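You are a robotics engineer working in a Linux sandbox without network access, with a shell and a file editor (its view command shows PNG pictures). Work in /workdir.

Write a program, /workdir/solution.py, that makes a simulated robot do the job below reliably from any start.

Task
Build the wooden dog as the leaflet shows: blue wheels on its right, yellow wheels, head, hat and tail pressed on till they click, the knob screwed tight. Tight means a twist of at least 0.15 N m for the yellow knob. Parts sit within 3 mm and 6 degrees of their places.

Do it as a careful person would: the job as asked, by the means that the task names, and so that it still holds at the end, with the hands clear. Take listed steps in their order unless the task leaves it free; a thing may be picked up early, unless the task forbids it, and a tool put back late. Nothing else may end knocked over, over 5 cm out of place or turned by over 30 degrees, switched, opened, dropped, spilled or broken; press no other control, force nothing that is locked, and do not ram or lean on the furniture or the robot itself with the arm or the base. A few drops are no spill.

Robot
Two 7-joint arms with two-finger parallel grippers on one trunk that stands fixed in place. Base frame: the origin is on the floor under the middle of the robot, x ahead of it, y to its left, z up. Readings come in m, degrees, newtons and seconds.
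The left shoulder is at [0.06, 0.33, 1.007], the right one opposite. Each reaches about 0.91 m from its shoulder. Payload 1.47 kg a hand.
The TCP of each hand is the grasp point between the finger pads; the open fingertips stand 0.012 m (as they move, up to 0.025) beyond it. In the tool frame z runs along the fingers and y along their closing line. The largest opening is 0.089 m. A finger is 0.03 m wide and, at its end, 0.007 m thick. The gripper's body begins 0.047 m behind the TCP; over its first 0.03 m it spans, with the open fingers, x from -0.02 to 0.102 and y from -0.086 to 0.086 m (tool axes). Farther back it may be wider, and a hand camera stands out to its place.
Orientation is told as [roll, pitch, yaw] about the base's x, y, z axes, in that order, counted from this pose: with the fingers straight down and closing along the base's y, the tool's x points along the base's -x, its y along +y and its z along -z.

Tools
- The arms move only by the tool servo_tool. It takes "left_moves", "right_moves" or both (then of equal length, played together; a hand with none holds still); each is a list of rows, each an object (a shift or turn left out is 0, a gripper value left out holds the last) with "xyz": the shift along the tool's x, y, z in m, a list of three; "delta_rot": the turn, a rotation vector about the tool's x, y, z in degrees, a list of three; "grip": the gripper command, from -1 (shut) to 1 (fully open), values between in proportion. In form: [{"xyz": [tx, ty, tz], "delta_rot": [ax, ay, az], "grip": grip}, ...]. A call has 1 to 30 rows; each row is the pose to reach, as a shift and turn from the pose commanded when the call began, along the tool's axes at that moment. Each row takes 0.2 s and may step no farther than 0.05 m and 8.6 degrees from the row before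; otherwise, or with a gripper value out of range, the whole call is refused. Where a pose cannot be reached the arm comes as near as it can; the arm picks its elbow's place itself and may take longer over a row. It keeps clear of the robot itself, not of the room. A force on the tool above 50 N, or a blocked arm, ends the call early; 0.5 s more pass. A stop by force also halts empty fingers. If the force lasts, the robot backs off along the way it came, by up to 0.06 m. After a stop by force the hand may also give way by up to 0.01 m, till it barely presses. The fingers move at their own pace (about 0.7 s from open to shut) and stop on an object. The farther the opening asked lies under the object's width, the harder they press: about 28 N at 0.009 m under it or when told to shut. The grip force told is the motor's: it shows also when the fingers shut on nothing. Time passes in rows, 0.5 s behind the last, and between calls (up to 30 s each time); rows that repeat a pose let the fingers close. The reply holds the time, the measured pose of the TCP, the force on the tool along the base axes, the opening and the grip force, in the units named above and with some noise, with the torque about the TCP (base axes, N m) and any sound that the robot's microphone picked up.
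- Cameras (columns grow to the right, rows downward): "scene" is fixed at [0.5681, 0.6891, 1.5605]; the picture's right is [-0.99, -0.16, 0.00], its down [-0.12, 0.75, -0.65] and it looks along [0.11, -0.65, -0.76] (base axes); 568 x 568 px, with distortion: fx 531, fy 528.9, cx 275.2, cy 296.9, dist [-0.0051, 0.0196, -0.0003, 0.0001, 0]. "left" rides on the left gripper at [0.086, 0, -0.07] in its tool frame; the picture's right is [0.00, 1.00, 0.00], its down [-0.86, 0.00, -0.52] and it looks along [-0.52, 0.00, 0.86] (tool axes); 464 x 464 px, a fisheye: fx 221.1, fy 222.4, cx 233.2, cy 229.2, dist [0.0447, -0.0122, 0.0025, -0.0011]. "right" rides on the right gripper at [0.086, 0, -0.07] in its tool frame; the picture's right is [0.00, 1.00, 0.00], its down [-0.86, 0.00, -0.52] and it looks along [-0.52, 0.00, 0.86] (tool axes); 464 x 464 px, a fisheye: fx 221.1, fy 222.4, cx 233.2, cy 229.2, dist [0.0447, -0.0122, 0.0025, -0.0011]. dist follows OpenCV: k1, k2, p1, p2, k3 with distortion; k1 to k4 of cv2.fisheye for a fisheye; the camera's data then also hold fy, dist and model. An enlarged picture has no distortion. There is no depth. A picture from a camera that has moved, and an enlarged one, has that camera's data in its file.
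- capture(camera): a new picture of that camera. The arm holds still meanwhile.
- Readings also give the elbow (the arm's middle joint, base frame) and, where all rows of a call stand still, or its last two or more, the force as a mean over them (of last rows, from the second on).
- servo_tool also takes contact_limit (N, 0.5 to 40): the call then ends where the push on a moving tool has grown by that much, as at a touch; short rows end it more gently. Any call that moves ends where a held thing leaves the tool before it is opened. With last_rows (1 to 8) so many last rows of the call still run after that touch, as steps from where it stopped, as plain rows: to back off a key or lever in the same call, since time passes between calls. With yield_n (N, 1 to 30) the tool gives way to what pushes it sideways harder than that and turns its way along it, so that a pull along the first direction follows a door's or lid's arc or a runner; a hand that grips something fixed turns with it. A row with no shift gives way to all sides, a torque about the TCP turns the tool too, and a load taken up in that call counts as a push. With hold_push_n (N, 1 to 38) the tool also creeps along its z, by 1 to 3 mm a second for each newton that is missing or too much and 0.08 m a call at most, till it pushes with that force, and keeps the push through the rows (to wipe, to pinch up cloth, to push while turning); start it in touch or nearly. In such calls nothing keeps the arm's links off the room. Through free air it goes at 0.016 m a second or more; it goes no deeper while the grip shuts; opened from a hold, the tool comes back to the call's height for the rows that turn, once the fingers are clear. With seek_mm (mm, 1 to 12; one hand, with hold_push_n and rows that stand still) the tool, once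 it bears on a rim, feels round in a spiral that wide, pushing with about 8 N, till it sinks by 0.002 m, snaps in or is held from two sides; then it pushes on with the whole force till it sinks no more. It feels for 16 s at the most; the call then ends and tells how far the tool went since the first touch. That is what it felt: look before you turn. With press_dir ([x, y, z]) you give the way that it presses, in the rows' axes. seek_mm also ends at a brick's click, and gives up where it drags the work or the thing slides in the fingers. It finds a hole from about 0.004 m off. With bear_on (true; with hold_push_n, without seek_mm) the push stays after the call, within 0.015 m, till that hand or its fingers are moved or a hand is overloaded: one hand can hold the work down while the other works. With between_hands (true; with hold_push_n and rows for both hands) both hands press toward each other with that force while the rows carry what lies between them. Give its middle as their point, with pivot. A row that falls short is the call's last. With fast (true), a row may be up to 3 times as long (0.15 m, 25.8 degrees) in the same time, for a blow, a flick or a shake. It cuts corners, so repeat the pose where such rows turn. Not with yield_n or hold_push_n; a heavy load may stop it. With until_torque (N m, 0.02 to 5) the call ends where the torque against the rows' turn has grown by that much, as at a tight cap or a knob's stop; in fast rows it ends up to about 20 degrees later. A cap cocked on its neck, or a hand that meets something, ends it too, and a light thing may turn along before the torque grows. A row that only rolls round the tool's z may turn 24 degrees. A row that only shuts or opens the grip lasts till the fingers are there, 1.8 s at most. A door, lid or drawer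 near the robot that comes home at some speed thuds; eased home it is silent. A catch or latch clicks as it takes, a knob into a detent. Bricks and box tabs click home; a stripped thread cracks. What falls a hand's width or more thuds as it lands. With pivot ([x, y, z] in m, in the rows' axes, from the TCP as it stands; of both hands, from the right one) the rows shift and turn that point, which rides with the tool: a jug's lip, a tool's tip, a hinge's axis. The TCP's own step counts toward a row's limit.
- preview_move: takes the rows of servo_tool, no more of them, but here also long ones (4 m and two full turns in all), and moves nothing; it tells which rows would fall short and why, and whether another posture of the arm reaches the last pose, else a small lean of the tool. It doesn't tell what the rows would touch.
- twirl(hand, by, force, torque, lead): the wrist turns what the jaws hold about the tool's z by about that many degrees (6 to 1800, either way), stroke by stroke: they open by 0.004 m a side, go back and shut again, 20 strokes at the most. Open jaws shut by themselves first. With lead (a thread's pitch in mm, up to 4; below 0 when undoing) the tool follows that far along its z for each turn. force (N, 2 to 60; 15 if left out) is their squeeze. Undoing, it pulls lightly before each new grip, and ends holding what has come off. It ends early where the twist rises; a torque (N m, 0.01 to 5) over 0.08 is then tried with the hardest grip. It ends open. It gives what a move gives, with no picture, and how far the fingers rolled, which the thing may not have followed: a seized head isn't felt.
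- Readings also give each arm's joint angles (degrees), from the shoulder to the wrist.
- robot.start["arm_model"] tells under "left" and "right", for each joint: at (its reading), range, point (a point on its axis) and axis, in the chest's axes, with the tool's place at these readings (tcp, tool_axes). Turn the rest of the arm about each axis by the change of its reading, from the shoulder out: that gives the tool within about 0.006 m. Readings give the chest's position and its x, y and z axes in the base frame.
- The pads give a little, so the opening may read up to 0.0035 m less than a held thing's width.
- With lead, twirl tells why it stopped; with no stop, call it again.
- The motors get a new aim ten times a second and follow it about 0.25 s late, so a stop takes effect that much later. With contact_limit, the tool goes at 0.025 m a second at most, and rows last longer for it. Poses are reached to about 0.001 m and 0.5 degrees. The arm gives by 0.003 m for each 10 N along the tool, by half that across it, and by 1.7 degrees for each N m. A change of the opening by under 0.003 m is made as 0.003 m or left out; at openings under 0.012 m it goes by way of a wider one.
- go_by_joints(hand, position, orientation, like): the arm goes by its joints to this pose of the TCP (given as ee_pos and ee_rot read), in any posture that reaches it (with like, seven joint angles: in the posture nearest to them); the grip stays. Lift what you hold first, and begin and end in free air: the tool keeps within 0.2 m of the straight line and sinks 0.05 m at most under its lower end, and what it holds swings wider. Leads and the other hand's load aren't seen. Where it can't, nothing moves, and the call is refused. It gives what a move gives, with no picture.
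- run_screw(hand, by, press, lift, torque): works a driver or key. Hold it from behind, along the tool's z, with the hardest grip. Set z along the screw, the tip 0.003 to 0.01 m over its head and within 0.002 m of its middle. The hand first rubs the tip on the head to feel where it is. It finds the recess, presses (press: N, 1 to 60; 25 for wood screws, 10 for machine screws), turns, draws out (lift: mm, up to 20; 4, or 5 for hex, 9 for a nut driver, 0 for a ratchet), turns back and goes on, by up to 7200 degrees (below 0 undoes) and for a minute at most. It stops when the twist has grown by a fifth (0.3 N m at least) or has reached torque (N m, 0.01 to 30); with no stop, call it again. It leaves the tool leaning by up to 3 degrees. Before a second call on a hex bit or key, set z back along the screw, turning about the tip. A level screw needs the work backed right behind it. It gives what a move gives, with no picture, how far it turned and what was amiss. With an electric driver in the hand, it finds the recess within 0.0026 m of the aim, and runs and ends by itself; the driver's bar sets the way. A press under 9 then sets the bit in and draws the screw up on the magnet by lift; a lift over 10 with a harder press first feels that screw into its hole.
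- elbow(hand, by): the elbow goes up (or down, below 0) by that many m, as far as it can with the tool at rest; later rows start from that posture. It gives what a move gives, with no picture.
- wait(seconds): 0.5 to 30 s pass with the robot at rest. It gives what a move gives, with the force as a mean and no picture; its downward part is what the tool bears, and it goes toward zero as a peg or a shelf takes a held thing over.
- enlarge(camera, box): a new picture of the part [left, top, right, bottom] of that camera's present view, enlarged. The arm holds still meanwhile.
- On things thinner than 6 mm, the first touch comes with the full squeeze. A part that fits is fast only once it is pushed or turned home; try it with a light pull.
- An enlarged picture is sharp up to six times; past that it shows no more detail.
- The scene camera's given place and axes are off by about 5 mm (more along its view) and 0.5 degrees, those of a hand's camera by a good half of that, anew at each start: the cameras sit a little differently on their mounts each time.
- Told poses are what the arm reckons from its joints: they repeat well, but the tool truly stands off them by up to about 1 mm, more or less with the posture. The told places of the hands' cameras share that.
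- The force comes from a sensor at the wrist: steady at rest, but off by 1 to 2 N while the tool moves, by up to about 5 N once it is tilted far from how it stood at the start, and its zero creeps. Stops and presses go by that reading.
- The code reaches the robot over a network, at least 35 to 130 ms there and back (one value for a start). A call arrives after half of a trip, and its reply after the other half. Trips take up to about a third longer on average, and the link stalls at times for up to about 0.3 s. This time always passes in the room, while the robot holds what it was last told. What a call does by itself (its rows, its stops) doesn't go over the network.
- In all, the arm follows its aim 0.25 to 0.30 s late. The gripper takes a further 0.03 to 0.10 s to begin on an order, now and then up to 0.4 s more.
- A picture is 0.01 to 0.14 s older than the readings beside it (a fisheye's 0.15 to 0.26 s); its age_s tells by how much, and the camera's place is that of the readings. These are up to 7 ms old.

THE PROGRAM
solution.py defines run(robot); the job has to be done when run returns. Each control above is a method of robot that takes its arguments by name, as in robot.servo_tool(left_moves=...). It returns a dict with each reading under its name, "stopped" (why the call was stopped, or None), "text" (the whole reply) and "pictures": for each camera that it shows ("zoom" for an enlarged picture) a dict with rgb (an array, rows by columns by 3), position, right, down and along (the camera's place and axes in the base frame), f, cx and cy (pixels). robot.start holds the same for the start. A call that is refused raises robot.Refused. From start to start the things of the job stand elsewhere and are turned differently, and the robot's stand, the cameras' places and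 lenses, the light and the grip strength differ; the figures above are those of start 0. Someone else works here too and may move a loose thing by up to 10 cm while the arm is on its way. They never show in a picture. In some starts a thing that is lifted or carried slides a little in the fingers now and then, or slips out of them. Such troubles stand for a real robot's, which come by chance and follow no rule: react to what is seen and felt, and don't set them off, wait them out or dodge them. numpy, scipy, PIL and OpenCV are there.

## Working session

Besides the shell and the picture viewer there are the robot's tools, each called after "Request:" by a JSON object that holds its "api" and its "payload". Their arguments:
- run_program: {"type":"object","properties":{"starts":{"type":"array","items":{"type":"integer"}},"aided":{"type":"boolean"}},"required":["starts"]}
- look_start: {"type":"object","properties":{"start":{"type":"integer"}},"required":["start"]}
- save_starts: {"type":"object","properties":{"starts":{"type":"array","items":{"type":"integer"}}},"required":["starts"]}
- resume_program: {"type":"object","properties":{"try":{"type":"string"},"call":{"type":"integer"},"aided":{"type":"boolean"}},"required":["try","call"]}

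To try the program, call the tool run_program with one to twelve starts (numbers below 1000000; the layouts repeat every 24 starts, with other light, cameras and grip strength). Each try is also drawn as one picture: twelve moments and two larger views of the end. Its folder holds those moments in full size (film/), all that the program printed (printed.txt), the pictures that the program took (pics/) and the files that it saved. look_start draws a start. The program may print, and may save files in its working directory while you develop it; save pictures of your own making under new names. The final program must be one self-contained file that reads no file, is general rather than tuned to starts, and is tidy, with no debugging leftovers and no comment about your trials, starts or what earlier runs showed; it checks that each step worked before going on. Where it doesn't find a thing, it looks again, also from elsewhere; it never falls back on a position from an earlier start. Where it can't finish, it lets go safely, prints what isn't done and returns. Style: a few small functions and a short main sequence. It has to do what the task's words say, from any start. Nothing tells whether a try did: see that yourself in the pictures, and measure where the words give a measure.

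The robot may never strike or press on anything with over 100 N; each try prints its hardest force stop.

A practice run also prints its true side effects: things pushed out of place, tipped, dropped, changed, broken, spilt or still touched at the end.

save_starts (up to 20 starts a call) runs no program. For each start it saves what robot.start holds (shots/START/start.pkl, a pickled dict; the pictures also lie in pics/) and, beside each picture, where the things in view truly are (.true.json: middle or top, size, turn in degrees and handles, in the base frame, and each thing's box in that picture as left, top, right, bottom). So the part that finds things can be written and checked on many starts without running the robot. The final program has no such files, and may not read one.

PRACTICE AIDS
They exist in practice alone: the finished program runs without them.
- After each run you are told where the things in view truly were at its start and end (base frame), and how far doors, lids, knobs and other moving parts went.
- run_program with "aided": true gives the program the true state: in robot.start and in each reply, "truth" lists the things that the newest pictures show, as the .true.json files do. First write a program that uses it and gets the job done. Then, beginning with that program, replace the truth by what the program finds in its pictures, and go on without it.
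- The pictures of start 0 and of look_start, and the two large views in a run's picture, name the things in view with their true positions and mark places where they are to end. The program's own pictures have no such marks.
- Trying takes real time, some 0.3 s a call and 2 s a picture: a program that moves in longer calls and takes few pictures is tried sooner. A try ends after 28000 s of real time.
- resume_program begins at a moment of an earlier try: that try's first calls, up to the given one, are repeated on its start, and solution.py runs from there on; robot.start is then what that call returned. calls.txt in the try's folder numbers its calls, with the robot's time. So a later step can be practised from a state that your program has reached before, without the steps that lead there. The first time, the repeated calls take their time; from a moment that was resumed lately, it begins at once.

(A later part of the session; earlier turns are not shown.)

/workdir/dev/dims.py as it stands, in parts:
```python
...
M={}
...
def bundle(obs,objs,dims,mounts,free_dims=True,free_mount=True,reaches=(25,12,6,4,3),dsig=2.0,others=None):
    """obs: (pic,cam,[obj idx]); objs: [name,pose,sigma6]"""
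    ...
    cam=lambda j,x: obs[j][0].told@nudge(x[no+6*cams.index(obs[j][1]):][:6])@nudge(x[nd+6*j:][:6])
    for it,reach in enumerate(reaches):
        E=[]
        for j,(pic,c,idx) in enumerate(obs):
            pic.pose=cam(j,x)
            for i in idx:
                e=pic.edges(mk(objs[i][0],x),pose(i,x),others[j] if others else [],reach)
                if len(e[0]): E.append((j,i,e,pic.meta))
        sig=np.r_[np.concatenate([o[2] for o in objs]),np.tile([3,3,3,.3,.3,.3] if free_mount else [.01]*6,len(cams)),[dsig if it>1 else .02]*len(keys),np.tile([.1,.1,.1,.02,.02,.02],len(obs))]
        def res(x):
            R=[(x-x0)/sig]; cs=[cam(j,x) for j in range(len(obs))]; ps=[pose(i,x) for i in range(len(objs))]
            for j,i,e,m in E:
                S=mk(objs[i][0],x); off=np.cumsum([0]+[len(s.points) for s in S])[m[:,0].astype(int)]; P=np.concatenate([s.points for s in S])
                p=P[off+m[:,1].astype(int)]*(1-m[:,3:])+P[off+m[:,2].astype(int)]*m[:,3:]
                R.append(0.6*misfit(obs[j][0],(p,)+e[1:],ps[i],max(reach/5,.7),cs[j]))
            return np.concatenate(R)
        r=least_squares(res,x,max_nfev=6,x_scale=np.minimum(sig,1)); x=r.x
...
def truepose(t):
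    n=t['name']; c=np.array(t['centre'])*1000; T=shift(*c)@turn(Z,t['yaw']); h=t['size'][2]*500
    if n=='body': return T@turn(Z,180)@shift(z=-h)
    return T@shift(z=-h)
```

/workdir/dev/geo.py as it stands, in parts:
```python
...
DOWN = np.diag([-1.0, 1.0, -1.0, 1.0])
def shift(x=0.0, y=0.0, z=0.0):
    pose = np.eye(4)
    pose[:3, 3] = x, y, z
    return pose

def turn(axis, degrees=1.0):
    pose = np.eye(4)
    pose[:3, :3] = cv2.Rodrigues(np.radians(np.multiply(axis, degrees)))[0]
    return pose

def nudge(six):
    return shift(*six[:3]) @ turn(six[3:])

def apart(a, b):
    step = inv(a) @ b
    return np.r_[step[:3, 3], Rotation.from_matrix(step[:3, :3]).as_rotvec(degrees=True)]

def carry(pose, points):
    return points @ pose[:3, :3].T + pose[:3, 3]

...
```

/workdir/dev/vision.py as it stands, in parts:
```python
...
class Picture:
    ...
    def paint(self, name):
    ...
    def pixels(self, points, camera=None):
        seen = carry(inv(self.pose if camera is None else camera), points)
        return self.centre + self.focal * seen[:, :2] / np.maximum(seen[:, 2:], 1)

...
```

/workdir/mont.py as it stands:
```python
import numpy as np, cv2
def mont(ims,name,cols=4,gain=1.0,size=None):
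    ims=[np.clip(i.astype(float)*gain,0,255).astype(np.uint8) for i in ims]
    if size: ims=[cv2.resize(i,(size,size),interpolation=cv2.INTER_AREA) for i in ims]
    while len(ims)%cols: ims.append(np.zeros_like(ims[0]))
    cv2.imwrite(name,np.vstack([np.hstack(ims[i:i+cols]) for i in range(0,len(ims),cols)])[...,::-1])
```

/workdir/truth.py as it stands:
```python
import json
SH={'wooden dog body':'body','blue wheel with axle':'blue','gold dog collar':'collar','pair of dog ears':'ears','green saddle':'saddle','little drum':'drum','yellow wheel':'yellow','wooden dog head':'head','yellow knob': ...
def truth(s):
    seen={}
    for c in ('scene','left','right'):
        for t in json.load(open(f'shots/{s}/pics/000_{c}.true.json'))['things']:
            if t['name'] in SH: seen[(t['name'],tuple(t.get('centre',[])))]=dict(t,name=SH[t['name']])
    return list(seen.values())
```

View /workdir/pics/a.png

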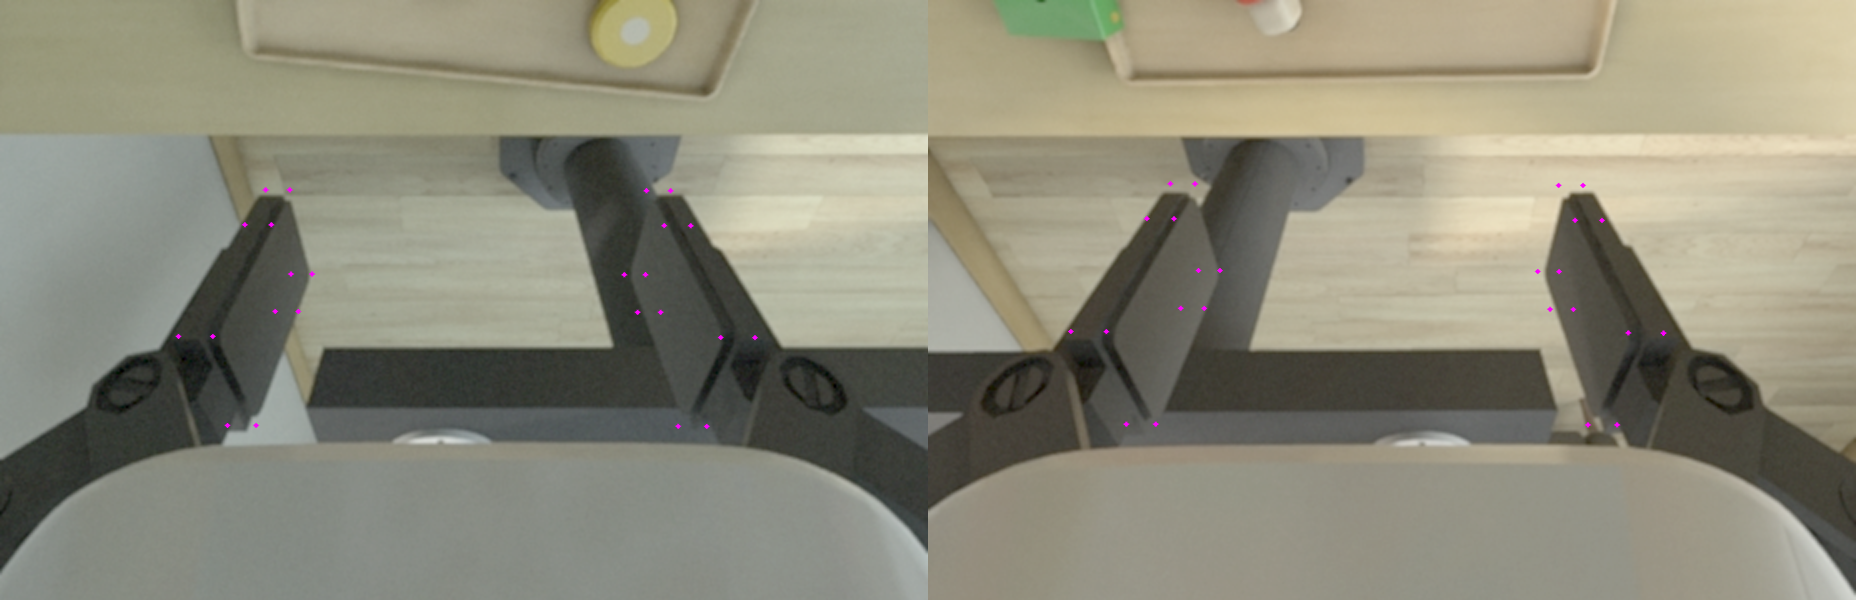

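```bash
cd /workdir && cat > dev/d7.py <<'E'
exec(open('/workdir/dev/dims.py').read())
cal=pickle.load(open('runs/006_start0/cal.pkl','rb')); mounts=pickle.load(open('dev/d1.pkl','rb'))[2]
def tool(st,h):
    T=shift(*1000*np.array(st[h+'_ee_pos'])); T[:3,:3]=Rotation.from_euler('xyz',st[h+'_ee_rot'],degrees=True).as_matrix(); return T@DOWN
ext=lambda w:12+np.sqrt(55**2-(35.465-(88.9-w)/2)**2)-42.04
# all finger views
V=[(0,v['cam'],v['pic'],tool(v['st'],v['cam']),1000*v['st'][v['cam']+'_opening']) for v in cal if v['tag']=='fingers' and v['st'][v['cam']+'_opening']>.01]
for s in (1,6,13):
    V+=[(s,v['cam'],v['pic'],v['tool'],1000*v['opening']) for v in pickle.load(open(f'runs/009_start{s}/v.pkl','rb')) if v['tag']=='fingers']
for s,c,d,T,w in V:
    if w>80: print(s,c,apart(T,Picture(d).told))
ims=[]
for s,c,d,T,w in V[-6:]:
    p=Picture(d); im=cv2.resize((255*(p.rgb/255)**.5).astype(np.uint8),None,fx=3,fy=3,interpolation=cv2.INTER_CUBIC)
    ims.append(im[500:1200,0:480]); 
mont(ims[:4],'pics/a.png',4)
E
python dev/d7.py; python -c "
import pickle,numpy as np
np.set_printoptions(precision=2,suppress=True)
for k,v in pickle.load(open('/workdir/dev/d5.pkl','rb')).items(): print(k,v)"
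```

```text
0 left [ 86.62   0.67 -69.35 -24.4  -24.46  87.58]
0 right [ 86.33   0.05 -71.75 -24.43 -24.46  87.54]
1 left [ 85.46  -0.6  -69.35 -24.4  -24.45  87.51]
1 right [ 86.99   0.19 -71.78 -24.44 -24.38  87.51]
6 left [ 86.02  -1.   -69.36 -24.42 -24.45  87.5 ]
6 right [ 87.14   0.24 -71.62 -24.49 -24.4   87.52]
13 left [ 87.3    0.13 -69.01 -24.41 -24.39  87.58]
13 right [ 86.77  -0.03 -72.39 -24.32 -24.34  87.62]
(1, 'left') [-1.65  0.    0.32  0.25  0.14 -0.03]
(1, 'right') [ 0.84  0.77  5.35 -0.13  0.31 -0.13]
(6, 'left') [ 1.06  2.7   4.65 -0.06  0.21 -0.07]
(6, 'right') [ 0.12 -0.35 -3.78 -0.15  0.28 -0.14]
(13, 'left') [-2.46 -0.46  4.82 -0.11  0.12 -0.16]
(13, 'right') [ 2.41  3.75 -3.63 -0.02  0.15  0.23]
```

```bash
cd /workdir && cat > dev/d8.py <<'E'
exec(open('/workdir/dev/dims.py').read())
for s in (1,13):
    V=pickle.load(open(f'runs/009_start{s}/v.pkl','rb'))
    for c in ('left','right'):
        for v in V:
            if v['cam']==c:
                T=v['tool']; C=Picture(v['pic']).told
                print(s,c,v['tag'][:3],T[:3,3].round(),'world',C[:3,3]-carry(T,np.array([86,0,-70.])),'tool',apart(T,C)[:3]-[86,0,-70])
E
python dev/d8.py | head -44
```

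```text
1 left sur [ 540.  451. 1041.] world [-0.57 -0.18 -0.91] tool [-0.77  0.18  0.75]
1 left sur [ 540.  142. 1040.] world [-0.46  0.09 -0.34] tool [-0.53 -0.09  0.22]
1 left fin [620. 200. 900.] world [-0.66  0.05 -0.79] tool [-0.54 -0.6   0.65]
1 left cal [610. -69. 871.] world [-0.33  0.17 -0.75] tool [-0.34 -0.17  0.75]
1 left cal [643. -29. 871.] world [-0.86 -0.11 -0.5 ] tool [-0.04  0.87  0.5 ]
1 left cal [550. -69. 844.] world [-0.7  -0.02 -0.59] tool [-0.9   0.02  0.16]
1 left cal [584.   9. 827.] world [-0.79 -0.43 -0.27] tool [-0.3   0.88  0.12]
1 left cal [636. -74. 877.] world [-0.91 -0.35 -0.8 ] tool [ 1.22 -0.02  0.31]
1 left cal [636. -64. 877.] world [-1.07  0.03 -0.71] tool [ 1.22 -0.33  0.21]
1 right sur [ 540. -450. 1040.] world [ 0.09 -0.2   2.07] tool [ 0.59  0.2  -1.99]
1 right sur [ 540. -141. 1040.] world [0.19 0.17 2.37] tool [ 0.76 -0.18 -2.26]
1 right fin [ 620. -200.  900.] world [-0.01 -0.37  2.01] tool [ 0.99  0.19 -1.78]
1 right cal [610. -69. 871.] world [ 0.18 -0.28  2.05] tool [ 0.17  0.27 -2.05]
1 right cal [ 643. -109.  871.] world [-0.3   0.01  2.05] tool [-0.04 -0.3  -2.05]
1 right cal [643. -30. 871.] world [ 0.05 -0.14  2.15] tool [ 0.14 -0.02 -2.15]
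1 right cal [550. -69. 844.] world [-0.02 -0.32  2.04] tool [ 1.01  0.33 -1.77]
1 right cal [ 585. -146.  826.] world [-0.08  0.03  2.18] tool [ 1.23 -0.09 -1.8 ]
1 right cal [584.   9. 826.] world [ 0.07 -0.15  2.04] tool [ 1.3   0.03 -1.58]
1 right cal [636. -64. 876.] world [-0.61  0.08  1.93] tool [-0.26 -0.13 -2.  ]
1 right cal [636. -74. 877.] world [-0.37 -0.26  2.22] tool [-0.54 -0.12 -2.19]
13 left sur [ 540.  450. 1040.] world [ 1.14  0.62 -1.04] tool [ 0.85 -0.62  1.29]
13 left sur [ 540.  141. 1040.] world [ 0.83  0.73 -1.31] tool [ 0.5  -0.72  1.47]
13 left fin [620. 200. 900.] world [ 0.89  1.28 -0.49] tool [1.3  0.13 0.99]
13 left cal [594.  93. 871.] world [ 1.1   0.83 -0.7 ] tool [ 1.1  -0.83  0.7 ]
13 left cal [628. 133. 871.] world [ 0.73  0.35 -0.8 ] tool [-0.22 -0.78  0.8 ]
13 left cal [628.  54. 871.] world [ 0.42  1.13 -0.8 ] tool [1.19 0.21 0.8 ]
13 left cal [535.  93. 844.] world [ 1.04  0.58 -0.25] tool [ 0.78 -0.57  0.74]
13 left cal [570. 171. 827.] world [ 0.46  0.6  -0.56] tool [-0.46 -0.74  0.36]
13 left cal [570.  15. 827.] world [ 0.73  0.8  -0.82] tool [0.42 0.05 1.29]
13 left cal [622.  88. 877.] world [ 0.43  0.54 -0.88] tool [-0.16  0.35  1.05]
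13 left cal [621.  98. 877.] world [ 0.53  0.81 -1.11] tool [0.27 0.94 1.1 ]
13 right sur [ 540. -450. 1040.] world [ 0.14 -0.03  2.36] tool [ 0.71  0.03 -2.25]
13 right sur [ 540. -141. 1040.] world [0.39 0.34 2.07] tool [ 0.88 -0.34 -1.92]
13 right fin [ 620. -200.  900.] world [-0.02  0.1   2.51] tool [ 0.77 -0.03 -2.39]
13 right cal [594.  93. 872.] world [0.27 0.07 2.15] tool [ 0.28 -0.08 -2.15]
13 right cal [628.  54. 872.] world [-0.    0.4   1.95] tool [ 0.39 -0.08 -1.95]
13 right cal [535.  93. 844.] world [0.12 0.23 2.48] tool [ 1.35 -0.23 -2.09]
13 right cal [569.  15. 826.] world [0.57 0.28 2.63] tool [ 1.98  0.26 -1.81]
13 right cal [621.  98. 877.] world [0.02 0.   2.12] tool [-0.91  0.   -1.91]
13 right cal [621.  88. 877.] world [-0.19  0.09  2.02] tool [-0.72  0.15 -1.89]
```

```bash
cd /workdir && cat dev/d5.py && cat > dev/d9.py <<'E'
exec(open('/workdir/dev/dims.py').read())
from truth import *
NOM=shift(86,0,-70)@turn([-24.42,-24.42,87.54])
def tool(st,h):
    T=shift(*1000*np.array(st[h+'_ee_pos'])); T[:3,:3]=Rotation.from_euler('xyz',st[h+'_ee_rot'],degrees=True).as_matrix(); return T@DOWN
def pic(d,T):
    p=Picture(d); p.told=p.pose=T@NOM; return p
dims={n:dict(d) for n,(g,d) in M.items()}
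dims['body'].update(r=5,sq=5,sh=21.5,px=-8,tx=-74,tr=4,th=11); dims['blue'].update(c=2.5,a=4,t=3); dims['yellow'].update(c=2.5)
out={}
for s in (0,1,6,13):
    T=[t for t in truth(s) if t['name'] in ('body','blue','yellow')]
    objs=[[t['name'],truepose(t),np.array([3,3,3,.02,.02,3 if t['name']=='body' else .01])] for t in T]
    if s==0: V=[(v['cam'],v['pic'],tool(v['st'],v['cam'])) for i,v in enumerate(pickle.load(open('runs/006_start0/cal.pkl','rb'))) if v['tag']=='cal' and i%15 not in (4,9)]
    else: V=[(v['cam'],v['pic'],v['tool']) for v in pickle.load(open(f'runs/009_start{s}/v.pkl','rb')) if v['tag']=='cal']
    for cam in ('left','right'):
        obs=[]; O=[[o[0],o[1].copy(),o[2]] for o in objs]
        for c,d,Tl in V:
            if c==cam:
                p=pic(d,Tl); q=[p.pixels(o[1][None,:3,3])[0] for o in objs]
                obs.append((p,c,[k for k,a in enumerate(q) if 20<a[0]<444 and 20<a[1]<400]))
        m={cam:np.zeros(6)}
        import io,contextlib
        with contextlib.redirect_stdout(io.StringIO()): bundle(obs,O,dims,m,free_dims=False,reaches=(20,10,5,3))
        out[s,cam]=m[cam]; print(s,cam,m[cam],'body err',O[0][1][:3,3]-objs[0][1][:3,3],O[0][0],flush=True)
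pickle.dump(out,open('dev/d9.pkl','wb'))
E
sed -i 's/np.tile(\[.1,.1,.1,.02,.02,.02\],len(obs))/np.tile([.15,.15,.15,.05,.05,.05],len(obs))/' dev/dims.py; time python dev/d9.py
```

```text
exec(open('/workdir/dev/dims.py').read())
from truth import *
res={}
for s in (1,6,13):
    V=pickle.load(open(f'runs/009_start{s}/v.pkl','rb'))
    dims={n:dict(d) for n,(g,d) in M.items()}; dims['body'].update(r=5,px=-8,tx=-74,tr=4,sq=5,th=11,sh=21.5)
    t=[t for t in truth(s) if t['name']=='body'][0]
    for cam in ('left','right'):
        objs=[['body',truepose(t),np.array([3,3,3,.3,.3,3])]]
        obs=[(Picture(v['pic']),cam,[0]) for v in V if v['tag']=='cal' and v['cam']==cam]; m={cam:np.zeros(6)}
        bundle(obs,objs,dims,m,free_dims=False,reaches=(16,8,4,3,3)); print(s,len(obs),apart(truepose(t),objs[0][1]))
        res[s,cam]=m[cam]
pickle.dump(res,open('dev/d5.pkl','wb'))
V=pickle.load(open(f'runs/009_start1/v.pkl','rb'))
mont([v['pic']['rgb'] for v in V if v['tag']!='cal'],'pics/a.png',cols=3,gain=1.5)
0 left [-0.02 -0.04 -5.27  0.06 -0.06  0.19] body err [-0.66  0.1  -0.41] body
0 right [ 4.28  0.88 -3.2   0.22  0.25 -0.05] body err [-0.02 -0.27 -0.81] body
1 left [-1.43 -0.35  0.13  0.25  0.04  0.1 ] body err [-0.25 -0.41 -0.49] body
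1 right [ 0.75  0.41  5.13 -0.18  0.29  0.05] body err [ 0.08 -0.27  0.25] body
6 left [ 1.27  2.2   4.58 -0.09  0.14 -0.01] body err [-0.03 -0.3  -0.39] body
6 right [ 0.31 -0.65 -3.83 -0.14  0.19 -0.06] body err [-0.24  0.05 -0.47] body
13 left [-2.42 -0.59  4.78 -0.03  0.1  -0.21] body err [0.47 1.06 0.05] body
13 right [ 2.52  3.21 -3.37 -0.01  0.1   0.36] body err [ 0.53  0.07 -0.48] body
real	0m25.176s
user	0m44.492s
sys	0m0.244s
```

```bash
cd /workdir && cat > dev/d10.py <<'E'
exec(open('/workdir/dev/dims.py').read())
NOM=shift(86,0,-70)@turn([-24.42,-24.42,87.54]); mounts=pickle.load(open('dev/d9.pkl','rb'))
ext=lambda w:12+np.sqrt(55**2-(35.465-(88.9-w)/2)**2)-42.04
cal=pickle.load(open('runs/006_start0/cal.pkl','rb'))
V=[(0,v['cam'],v['pic'],1000*v['st'][v['cam']+'_opening']) for v in cal if v['tag']=='fingers' and v['st'][v['cam']+'_opening']>.02]
for s in (1,6,13): V+=[(s,v['cam'],v['pic'],1000*v['opening']) for v in pickle.load(open(f'runs/009_start{s}/v.pkl','rb')) if v['tag']=='fingers']
# rectify each finger onto planes to see its shape: plane x=+15 (camera side face) and inner face
ims=[]
for s,c,d,w in [V[0],V[4]]+V[-6:]:
    p=Picture(d); p.pose=NOM@nudge(mounts[s,c]); g=(255*(p.rgb/255)**.5).astype(np.uint8); k=8
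    for sg in (1,-1):
        zz,yy=np.mgrid[6:-24:-1/k,-6:18:1/k]; P=np.c_[np.full(zz.size,15.),sg*(w/2+yy.ravel()),ext(w)+zz.ravel()]
        a=cv2.remap(g,p.pixels(P).reshape(*zz.shape,2).astype(np.float32),None,cv2.INTER_CUBIC)
        for y in (0,6,12): a[::4,int((y+6)*k)]=(255,0,255)
        for z in (0,-12): a[int((6-z)*k),::4]=(255,0,255)
        zz,xx=np.mgrid[6:-24:-1/k,-20:20:1/k]; P=np.c_[xx.ravel(),np.full(zz.size,sg*w/2),ext(w)+zz.ravel()]
        b=cv2.remap(g,p.pixels(P).reshape(*zz.shape,2).astype(np.float32),None,cv2.INTER_CUBIC)
        for x in (-15,15): b[::4,int((x+20)*k)]=(255,0,255)
        b[int(6*k),::4]=(255,0,255)
        ims.append(np.hstack([a,b]))
mont(ims,'pics/a.png',4)
E
python dev/d10.py
```

```text
(no output)
```

View /workdir/pics/a.png

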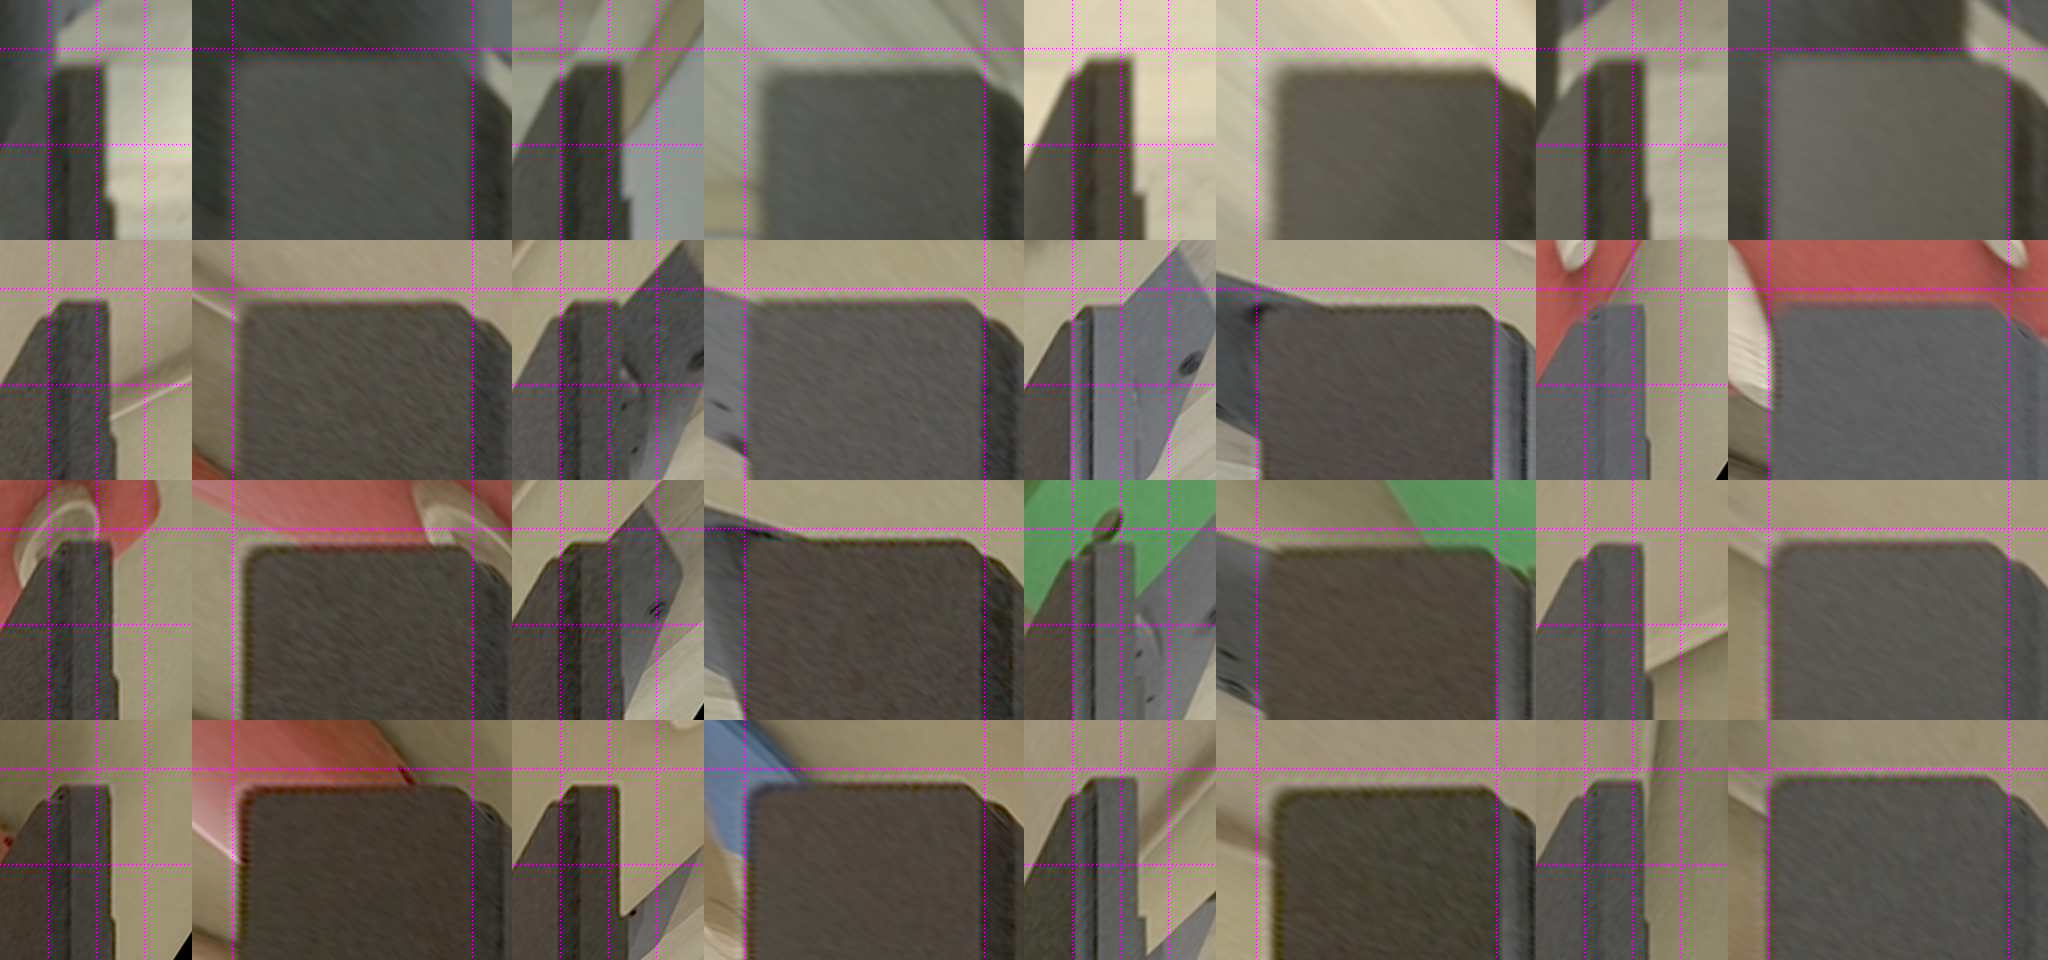

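```bash
cd /workdir && mkdir -p src && cat > src/a_geo.py <<'E'
"""Builds the wooden dog of the leaflet. Lengths are in mm, angles in degrees, poses are 4 x 4 matrices."""
import cv2
import numpy as np
from scipy.optimize import least_squares
from scipy.spatial import ConvexHull
from scipy.spatial.transform import Rotation

X, Y, Z = np.eye(3)
HERE, DOWN = np.eye(4), np.diag([-1.0, 1.0, -1.0, 1.0])
inv, norm = np.linalg.inv, np.linalg.norm


class Failed(Exception):
    """A step did not work."""


# ---------------------------------------------------------------- geometry

def shift(x=0.0, y=0.0, z=0.0):
    pose = np.eye(4)
    pose[:3, 3] = x, y, z
    return pose


def turn(axis, degrees=1.0):
    pose = np.eye(4)
    pose[:3, :3] = cv2.Rodrigues(np.radians(np.multiply(axis, degrees)))[0]
    return pose


def nudge(six):
    return shift(*six[:3]) @ turn(six[3:])


def apart(a, b):
    """The shift and the turn that lead from pose a to pose b, in a's axes."""
    step = inv(a) @ b
    return np.r_[step[:3, 3], Rotation.from_matrix(step[:3, :3]).as_rotvec(degrees=True)]


def carry(pose, points):
    return points @ pose[:3, :3].T + pose[:3, 3]


class Solid:
    """A convex piece of one paint."""

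    def __init__(self, paint, points, at=HERE):
        self.paint, self.points = paint, carry(at, np.array(points, float))
        self.planes = np.unique(ConvexHull(self.points).equations.round(5), axis=0)

    def depth(self, eye, rays):
        slope = rays @ self.planes[:, :3].T + 1e-12
        reach = -(self.planes[:, :3] @ eye + self.planes[:, 3]) / slope
        near, far = np.where(slope < 0, reach, 0).max(1), np.where(slope > 0, reach, np.inf).min(1)
        return np.where(near < far, near, np.inf)


def lathe(paint, profile, at=HERE):
    around = np.radians(np.arange(0, 360, 10))
    return Solid(paint, [(r * np.cos(a), r * np.sin(a), z) for r, z in profile for a in around], at)


def puck(paint, radius, low, high, chamfer=0.0, at=HERE):
    return lathe(paint, [(radius - chamfer, low), (radius, low + chamfer), (radius, high - chamfer), (radius - chamfer, high)], at)


def spot(paint, radius, at):
    return puck(paint, radius, -0.1, 0.1, at=at)


def ball(paint, radius, at):
    return lathe(paint, [(radius * np.sin(a), radius * np.cos(a)) for a in np.radians(np.arange(10, 180, 20))], at)


def block(paint, low, high, rounding=0.0):
    corners = np.array([(x, y, z) for x in (-1, 1) for y in (-1, 1) for z in (-1, 1)])
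    bulge = np.array([(x, y, z) for x in (0, 1, 2) for y in (0, 1, 2) for z in (0, 1, 2) if 2 in (x, y, z)])
    bulge = rounding * (bulge / norm(bulge, axis=1)[:, None] - 1)
    middle, half = np.add(high, low) / 2, np.abs(np.subtract(high, low)) / 2
    return Solid(paint, (middle + corners[:, None] * (half + bulge)).reshape(-1, 3))
E
cat > src/b_parts.py <<'E'


# ---------------------------------------------------------------- the parts
# Each part's frame has its origin under its middle, x towards the dog's nose and z up.

def ear(side):
    outline = (10.3, 0), (15, 5), (15, 11), (11.7, 34)
    return Solid("brown", [(end * x, side * y, z) for end in (-1, 1) for y in (24.4, 29.2) for x, z in outline])


SHAPES = {
    "body": [block("red", (-90, -24, 0), (90, 24, 50), 5), puck("wood", 10, 50, 60, at=shift(66)),
             block("wood", (61, -5, 60), (71, 5, 71.5)), puck("wood", 4, 50, 92, at=shift(-8)),
             puck("wood", 4, 50, 61, at=shift(-74))],
    "blue wheel": [puck("blue", 24, 0, 14, 2.5), puck("wood", 4, 14, 64), puck("wood", 3, 63, 74, 1)],
    "yellow wheel": [puck("yellow", 24, 0, 14, 2.5), spot("white", 8, shift(z=14))],
    "saddle": [block("green", (-25, -29, 16), (25, 29, 21), 1.5), block("green", (-25, -29, 0), (25, -24.6, 20), 1.5),
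               block("green", (-25, 24.6, 0), (25, 29, 20), 1.5), spot("hole", 4.4, shift(z=21))],
    "drum": [puck("white", 19.6, 0, 26, 0.5), puck("blue", 20, 1.2, 3.9), puck("blue", 20, 22.1, 24.8),
             spot("white", 19, shift(z=25.9)), spot("hole", 4.4, shift(z=26.1))],
    "knob": [lathe("yellow", [(13.7, 0), (13.7, 16), (11.5, 19.5), (7, 22), (1, 23)])],
    "collar": [puck("yellow", 19, 0, 10, 1.8), spot("hole", 10.1, shift(z=10))],
    "head": [block("red", (-24, -23, 0), (24, 23, 42), 7), block("white", (16, -15, 2.5), (44, 15, 23), 7),
             puck("wood", 3.2, 42, 57), ball("hole", 5, shift(42.5, 0, 17)),
             ball("hole", 4.7, shift(22, -10.7, 29.5)), ball("hole", 4.7, shift(22, 10.7, 29.5))],
    "ears": [block("brown", (-11.7, -29.2, 30), (11.7, 29.2, 35), 1), ear(1), ear(-1), spot("hole", 4, shift(z=35))],
    "hat": [puck("blue", 12, 0, 18.3, 1.2), ball("yellow", 4, shift(z=21.4))],
    "tail": [lathe("red", [(10, 0), (10, 15.4), (5.1, 35)]), ball("white", 7.6, shift(z=40.6))],
}
E
cat > src/c_vision.py <<'E'


# ---------------------------------------------------------------- seeing

# Log red/green, log blue/green and brightness of each paint, against those of the wood around it.
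PAINTS = dict(red=(0.92, 0.08, 0.0), blue=(-0.8, 0.8, 0.1), yellow=(0.05, -0.82, 0.02), green=(-0.95, -0.36, 0.0),
              brown=(0.28, -0.11, -0.11), white=(-0.12, 0.27, 0.15), black=(-0.12, 0.33, -0.33))


def sample(image, at):
    return cv2.remap(image, at.astype(np.float32), None, cv2.INTER_LINEAR, borderMode=cv2.BORDER_REPLICATE)


class Picture:
    """An enlarged picture with its camera's pose. 'Placed' solids are pairs of a solid and its pose."""

    def __init__(self, data, pose):
        self.rgb, self.pose = data["rgb"].astype(np.float32), pose
        self.focal, self.centre = data["f"], np.array([data["cx"], data["cy"]])
        logs = np.log(cv2.GaussianBlur(self.rgb, (0, 0), 0.8) + 4)
        tint = np.dstack([logs[..., 0] - logs[..., 1], logs[..., 2] - logs[..., 1], 0.3 * logs.max(2)])
        wood = np.hypot(tint[..., 0] - 0.14, tint[..., 1] + 0.42) < 0.22
        tint -= np.median(tint[wood] if wood.any() else tint[0], axis=0)
        self.paints = {}
        for name, full in PAINTS.items():
            full = np.float32(full)
            share = np.clip(tint @ full / (full @ full), 0.85, 1.6)
            self.paints[name] = np.clip(1.1 - norm(tint - share[..., None] * full, axis=2) / norm(full) / 0.7, 0, 1)

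    def pixels(self, points):
        seen = carry(inv(self.pose), points)
        return self.centre + self.focal * seen[:, :2] / np.maximum(seen[:, 2:], 1)

    def rays(self, pixels):
        return np.c_[(pixels - self.centre) / self.focal, np.ones(len(pixels))] @ self.pose[:3, :3].T

    def foremost(self, pixels, placed):
        """Which of the placed solids shows at each pixel; one past the last where none does."""
        rays, depths = self.rays(pixels), np.full((len(placed) + 1, len(pixels)), np.inf)
        depths[-1] = 1e6
        for depth, (solid, pose) in zip(depths, placed):
            outline = self.pixels(carry(pose, solid.points))
            near = ((pixels >= outline.min(0)) & (pixels <= outline.max(0))).all(1)
            depth[near] = solid.depth(carry(inv(pose), self.pose[:3, 3]), rays[near] @ pose[:3, :3])
        return depths.argmin(0)

    def outline(self, solid, pose):
        """Points of a solid along its outline, and the outline's outward normals in the picture."""
        flat = self.pixels(carry(pose, solid.points))
        first = cv2.convexHull(flat.astype(np.float32), returnPoints=False)[:, 0]
        second = np.roll(first, -1)
        sides = flat[second] - flat[first]
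        lengths = norm(sides, axis=1) + 1e-9
        along = np.arange(2, min(lengths.sum(), 3000), 4)
        k = np.searchsorted(lengths.cumsum(), along)
        share = ((along - lengths.cumsum()[k]) / lengths[k] + 1)[:, None]
        points = solid.points[first[k]] * (1 - share) + solid.points[second[k]] * share
        return points, sides[k][:, ::-1] * (1, -1) / lengths[k, None]

    def borders(self, solids, pose, others):
        """The outline points that should show as a change of paint, with the paints inside and outside."""
        placed = [(solid, pose) for solid in solids] + others
        paints = np.array([solid.paint for solid, _ in placed] + ["wood"])
        outlines = [self.outline(solid, pose) for solid in solids]
        points, normals = (np.concatenate(column) for column in zip(*outlines))
        owner = np.repeat(np.arange(len(solids)), [len(outline[0]) for outline in outlines])
        pixels = self.pixels(carry(pose, points))
        front = self.foremost(np.concatenate([pixels + d * normals for d in (-3, -0.3, 0.3, 3)]), placed).reshape(4, -1)
        inner, outer = paints[front[1]], paints[front[2]]
        keep = (front[1] == owner) & (inner != outer) & (paints[front[0]] == inner) & (paints[front[3]] == outer)
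        keep &= (np.isin(inner, list(PAINTS)) | np.isin(outer, list(PAINTS))) & (outer != "hand") & (inner != "hand")
        keep &= ((pixels > 5) & (pixels < np.array(self.rgb.shape[1::-1]) - 6)).all(1)
        return [column[keep] for column in (points, pixels, normals, inner, outer)]

    def edges(self, pixels, normals, inner, outer, reach):
        """Where the paint does change, within reach pixels along the normals, and how plainly."""
        steps = np.arange(-reach - 4, reach + 5)
        lines = pixels[:, None] + steps[:, None] * normals[:, None]
        inside = sum(sample(self.paints[name], lines) * ((inner == name) * 1.0 - (outer == name))[:, None] for name in PAINTS)
        drop = cv2.filter2D(inside, -1, np.array([[1, 1, 1, 1, 0, -1, -1, -1, -1]]) / 4)[:, 4:-4]
        found = pixels + ((drop * (1 - 0.3 * (steps[4:-4] / reach) ** 2)).argmax(1) - reach)[:, None] * normals
        fine = np.linspace(-3, 3, 13)
        for _ in range(2):
            change = (np.diff(sample(self.rgb, found[:, None] + fine[:, None] * normals[:, None]), axis=1) ** 2).sum(2) + 1e-6
            found = found + (change @ (fine[1:] - 0.25) / change.sum(1))[:, None] * normals
        return found, np.clip(2 * drop.max(1) - 0.3, 0, 1)

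    def fit(self, solids, pose, spread, others=(), axes=HERE, reach=16):
        """Moves solids onto their edges, by about spread along and round the axes. Gives the pose and the share that fits."""
        frame, six = axes.copy(), np.zeros(6)
        frame[:3, 3] = carry(pose, solids[0].points.mean(0))
        within = inv(frame) @ pose
        for reach in (reach, reach // 2 + 1, reach // 4 + 2, 3):
            points, pixels, normals, inner, outer = self.borders(solids, frame @ nudge(six) @ within, list(others))
            if len(points) < 10:
                return pose, 0.0
            found, weight = self.edges(pixels, normals, inner, outer, reach)

            def errors(six):
                return ((self.pixels(carry(frame @ nudge(six) @ within, points)) - found) * normals).sum(1)

            def misfit(six):
                error = errors(six) / max(reach / 4, 0.8)
                return np.r_[six / spread, 0.6 * np.sign(error) * np.sqrt(weight * np.log1p(error ** 2))]

            six = least_squares(misfit, six, x_scale=np.minimum(spread, 1), max_nfev=8).x
        return frame @ nudge(six) @ within, np.mean(np.minimum(2 * weight, 1) * (np.abs(errors(six)) < 1.6))
E
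cat > dev/lib.py <<'E'
import sys,glob,pickle,time; sys.path[:0]=['/workdir','/workdir/dev']
for f in sorted(glob.glob('/workdir/src/[a-y]_*.py')): exec(compile(open(f).read(),f,'exec'))
from mont import *
np.set_printoptions(precision=2,suppress=True,linewidth=170)
NOM=shift(86,0,-70)@turn([-24.42,-24.42,87.54])
def draw(pic,items,others=(),k=2,gamma=.7):
    im=cv2.resize((255*(pic.rgb/255)**gamma).astype(np.uint8),None,fx=k,fy=k,interpolation=cv2.INTER_CUBIC)
    for i,(solids,pose) in enumerate(items):
        oth=list(others)+[(s,p) for j,(S,p) in enumerate(items) if j!=i for s in S]
        p,px,n,a,b=pic.borders(solids,pose,oth)
        if not len(p): continue
        f,w=pic.edges(px,n,a,b,3)
        for a,b,c in zip(px,f,w):
            cv2.circle(im,tuple(((a+.5)*k*8-4).astype(int)),4*k,(255,255,255) if c>.3 and norm(a-b)<1.6 else (255,0,255),-1,cv2.LINE_AA,3)
    return im
E
cat > dev/e1.py <<'E'
exec(open('/workdir/dev/lib.py').read())
mounts=pickle.load(open('dev/d9.pkl','rb'))
cal=pickle.load(open('runs/006_start0/cal.pkl','rb'))
V=[(0,v['cam'],v['pic'],1000*v['st'][v['cam']+'_opening']) for v in cal if v['tag']=='fingers' and v['st'][v['cam']+'_opening']>.08]
for s in (1,6,13): V+=[(s,v['cam'],v['pic'],1000*v['opening']) for v in pickle.load(open(f'runs/009_start{s}/v.pkl','rb')) if v['tag']=='fingers']
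def pads(w):
    return [Solid('black',[(e*x,s*(w/2+y),z) for e in(-1,1) for y in (.3,7.2) for x,z in ((12.4,10.1),(14.8,7.7),(14.8,-25))]) for s in (-1,1)]
def knuckles(w):
    return [(block('hand',(-15,s*(w/2+5),-60),(17,s*(w/2+20),-4)),HERE) for s in (-1,1)]+[(block('hand',(-20,-60,-80),(20,60,-15)),HERE)]
ims=[];E=[]
for s,c,d,w in V:
    p=Picture(d,NOM)
    T,q=p.fit(pads(w),HERE,[5,5,5,.01,.01,.01],knuckles(w),reach=32)
    m=inv(T)@NOM; true=NOM@nudge(mounts[s,c])
    e=carry(m@inv(true),np.array([0,0,10.]))-[0,0,10]; E.append(e)
    print(s,c,round(q,2),apart(NOM,m)[:3],'err at tcp',e)
    p.pose=m; ims.append(draw(p,[(pads(w),HERE)],knuckles(w),k=1))
print(np.mean(E,0),np.std(E,0))
mont(ims,'pics/a.png',4)
E
python dev/e1.py
```

```text
0 left 0.77 [  0.    -9.58 -11.78] err at tcp [11.45  0.25 -0.72]
0 right 0.16 [-0.52 -4.18  0.34] err at tcp [ 2.18 -5.34  5.29]
1 left 0.74 [-1.33  0.96 -0.16] err at tcp [-1.31  0.1  -1.3 ]
1 right 0.7 [1.24 1.86 4.97] err at tcp [-0.92 -0.02 -0.65]
6 left 0.65 [1.49 4.09 4.27] err at tcp [-1.33 -0.05 -1.11]
6 right 0.47 [-4.62  2.06  7.93] err at tcp [-8.21 -5.35  8.87]
13 left 0.77 [-2.13  0.78  4.38] err at tcp [-0.93 -0.02 -1.  ]
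13 right 0.75 [ 2.07  4.64 -3.52] err at tcp [-1.14 -0.48 -0.87]
[-0.03 -1.36  1.07] [5.12 2.31 3.59]
```

View /workdir/pics/a.png

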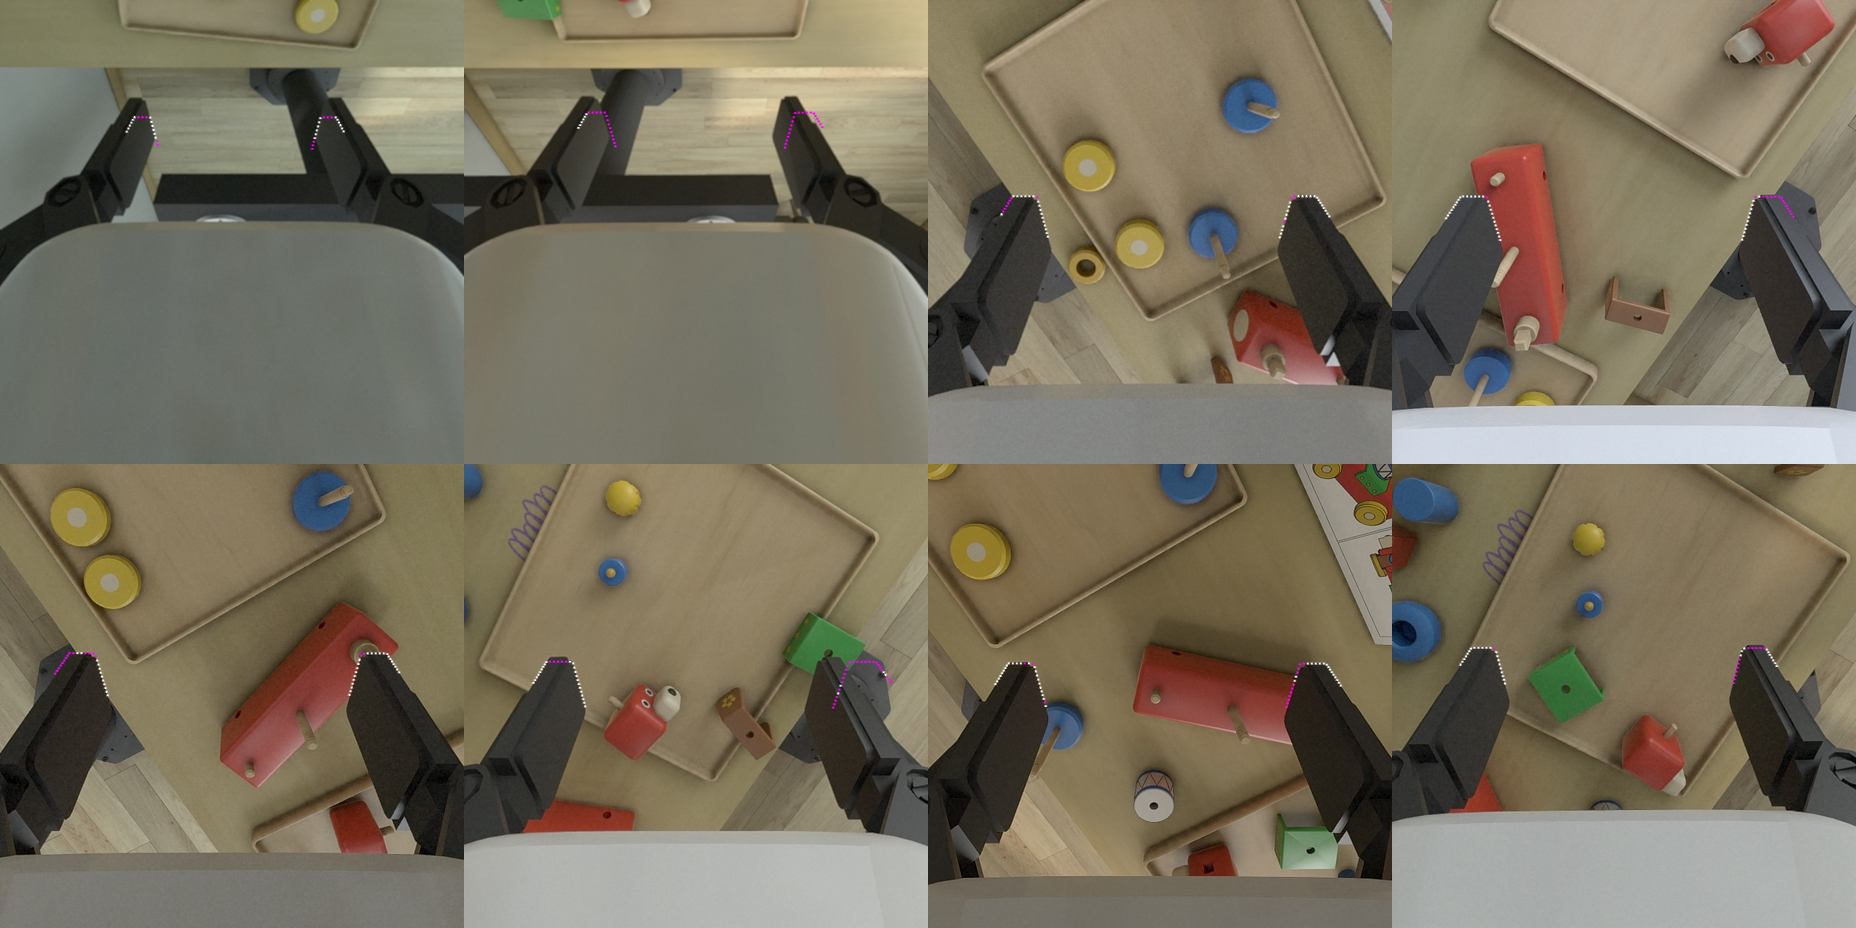

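```bash
cd /workdir && cat > dev/e2.py <<'E'
exec(open('/workdir/dev/e1.py').read().split('ims=[]')[0])
V=[V[i] for i in (2,3,4,6,7)]
P=[Picture(d,NOM) for s,c,d,w in V]
for a,b,tip,r,hw in ((.9,7.2,11.6,1.5,14.8),(.6,7.2,11.3,2,15),(1,7.4,12,2,15),(.3,7.2,11,1.5,15.5),(.8,7.3,11.8,2.2,15.3)):
    pads=lambda w:[Solid('black',[(e*x,s*(w/2+y),z) for e in(-1,1) for y in (a,b) for x,z in ((hw-r,tip),(hw,tip-r),(hw,-25))]) for s in (-1,1)]
    E=[];Q=[]
    for p,(s,c,d,w) in zip(P,V):
        T,q=p.fit(pads(w),HERE,[5,5,5,.01,.01,.01],knuckles(w),reach=32)
        m=inv(T)@NOM; true=NOM@nudge(mounts[s,c]); E.append(carry(m@inv(true),np.array([0,0,10.]))-[0,0,10]); Q.append(q)
    print(a,b,tip,r,hw,np.mean(E,0),np.std(E,0),np.mean(Q))
E
python dev/e2.py
```

```text
0.9 7.2 11.6 1.5 14.8 [-0.7  -0.22 -0.04] [0.24 0.22 0.22] 0.7032526046874338
0.6 7.2 11.3 2 15 [-0.74 -0.16 -0.05] [0.14 0.19 0.21] 0.7252552627705962
1 7.4 12 2 15 [-0.38 -0.17  0.01] [0.17 0.19 0.21] 0.7285926415818823
0.3 7.2 11 1.5 15.5 [-0.25 -0.16  0.19] [0.14 0.19 0.23] 0.7306448880008947
0.8 7.3 11.8 2.2 15.3 [-0.31 -0.16  0.11] [0.14 0.2  0.22] 0.7211215618610787
```

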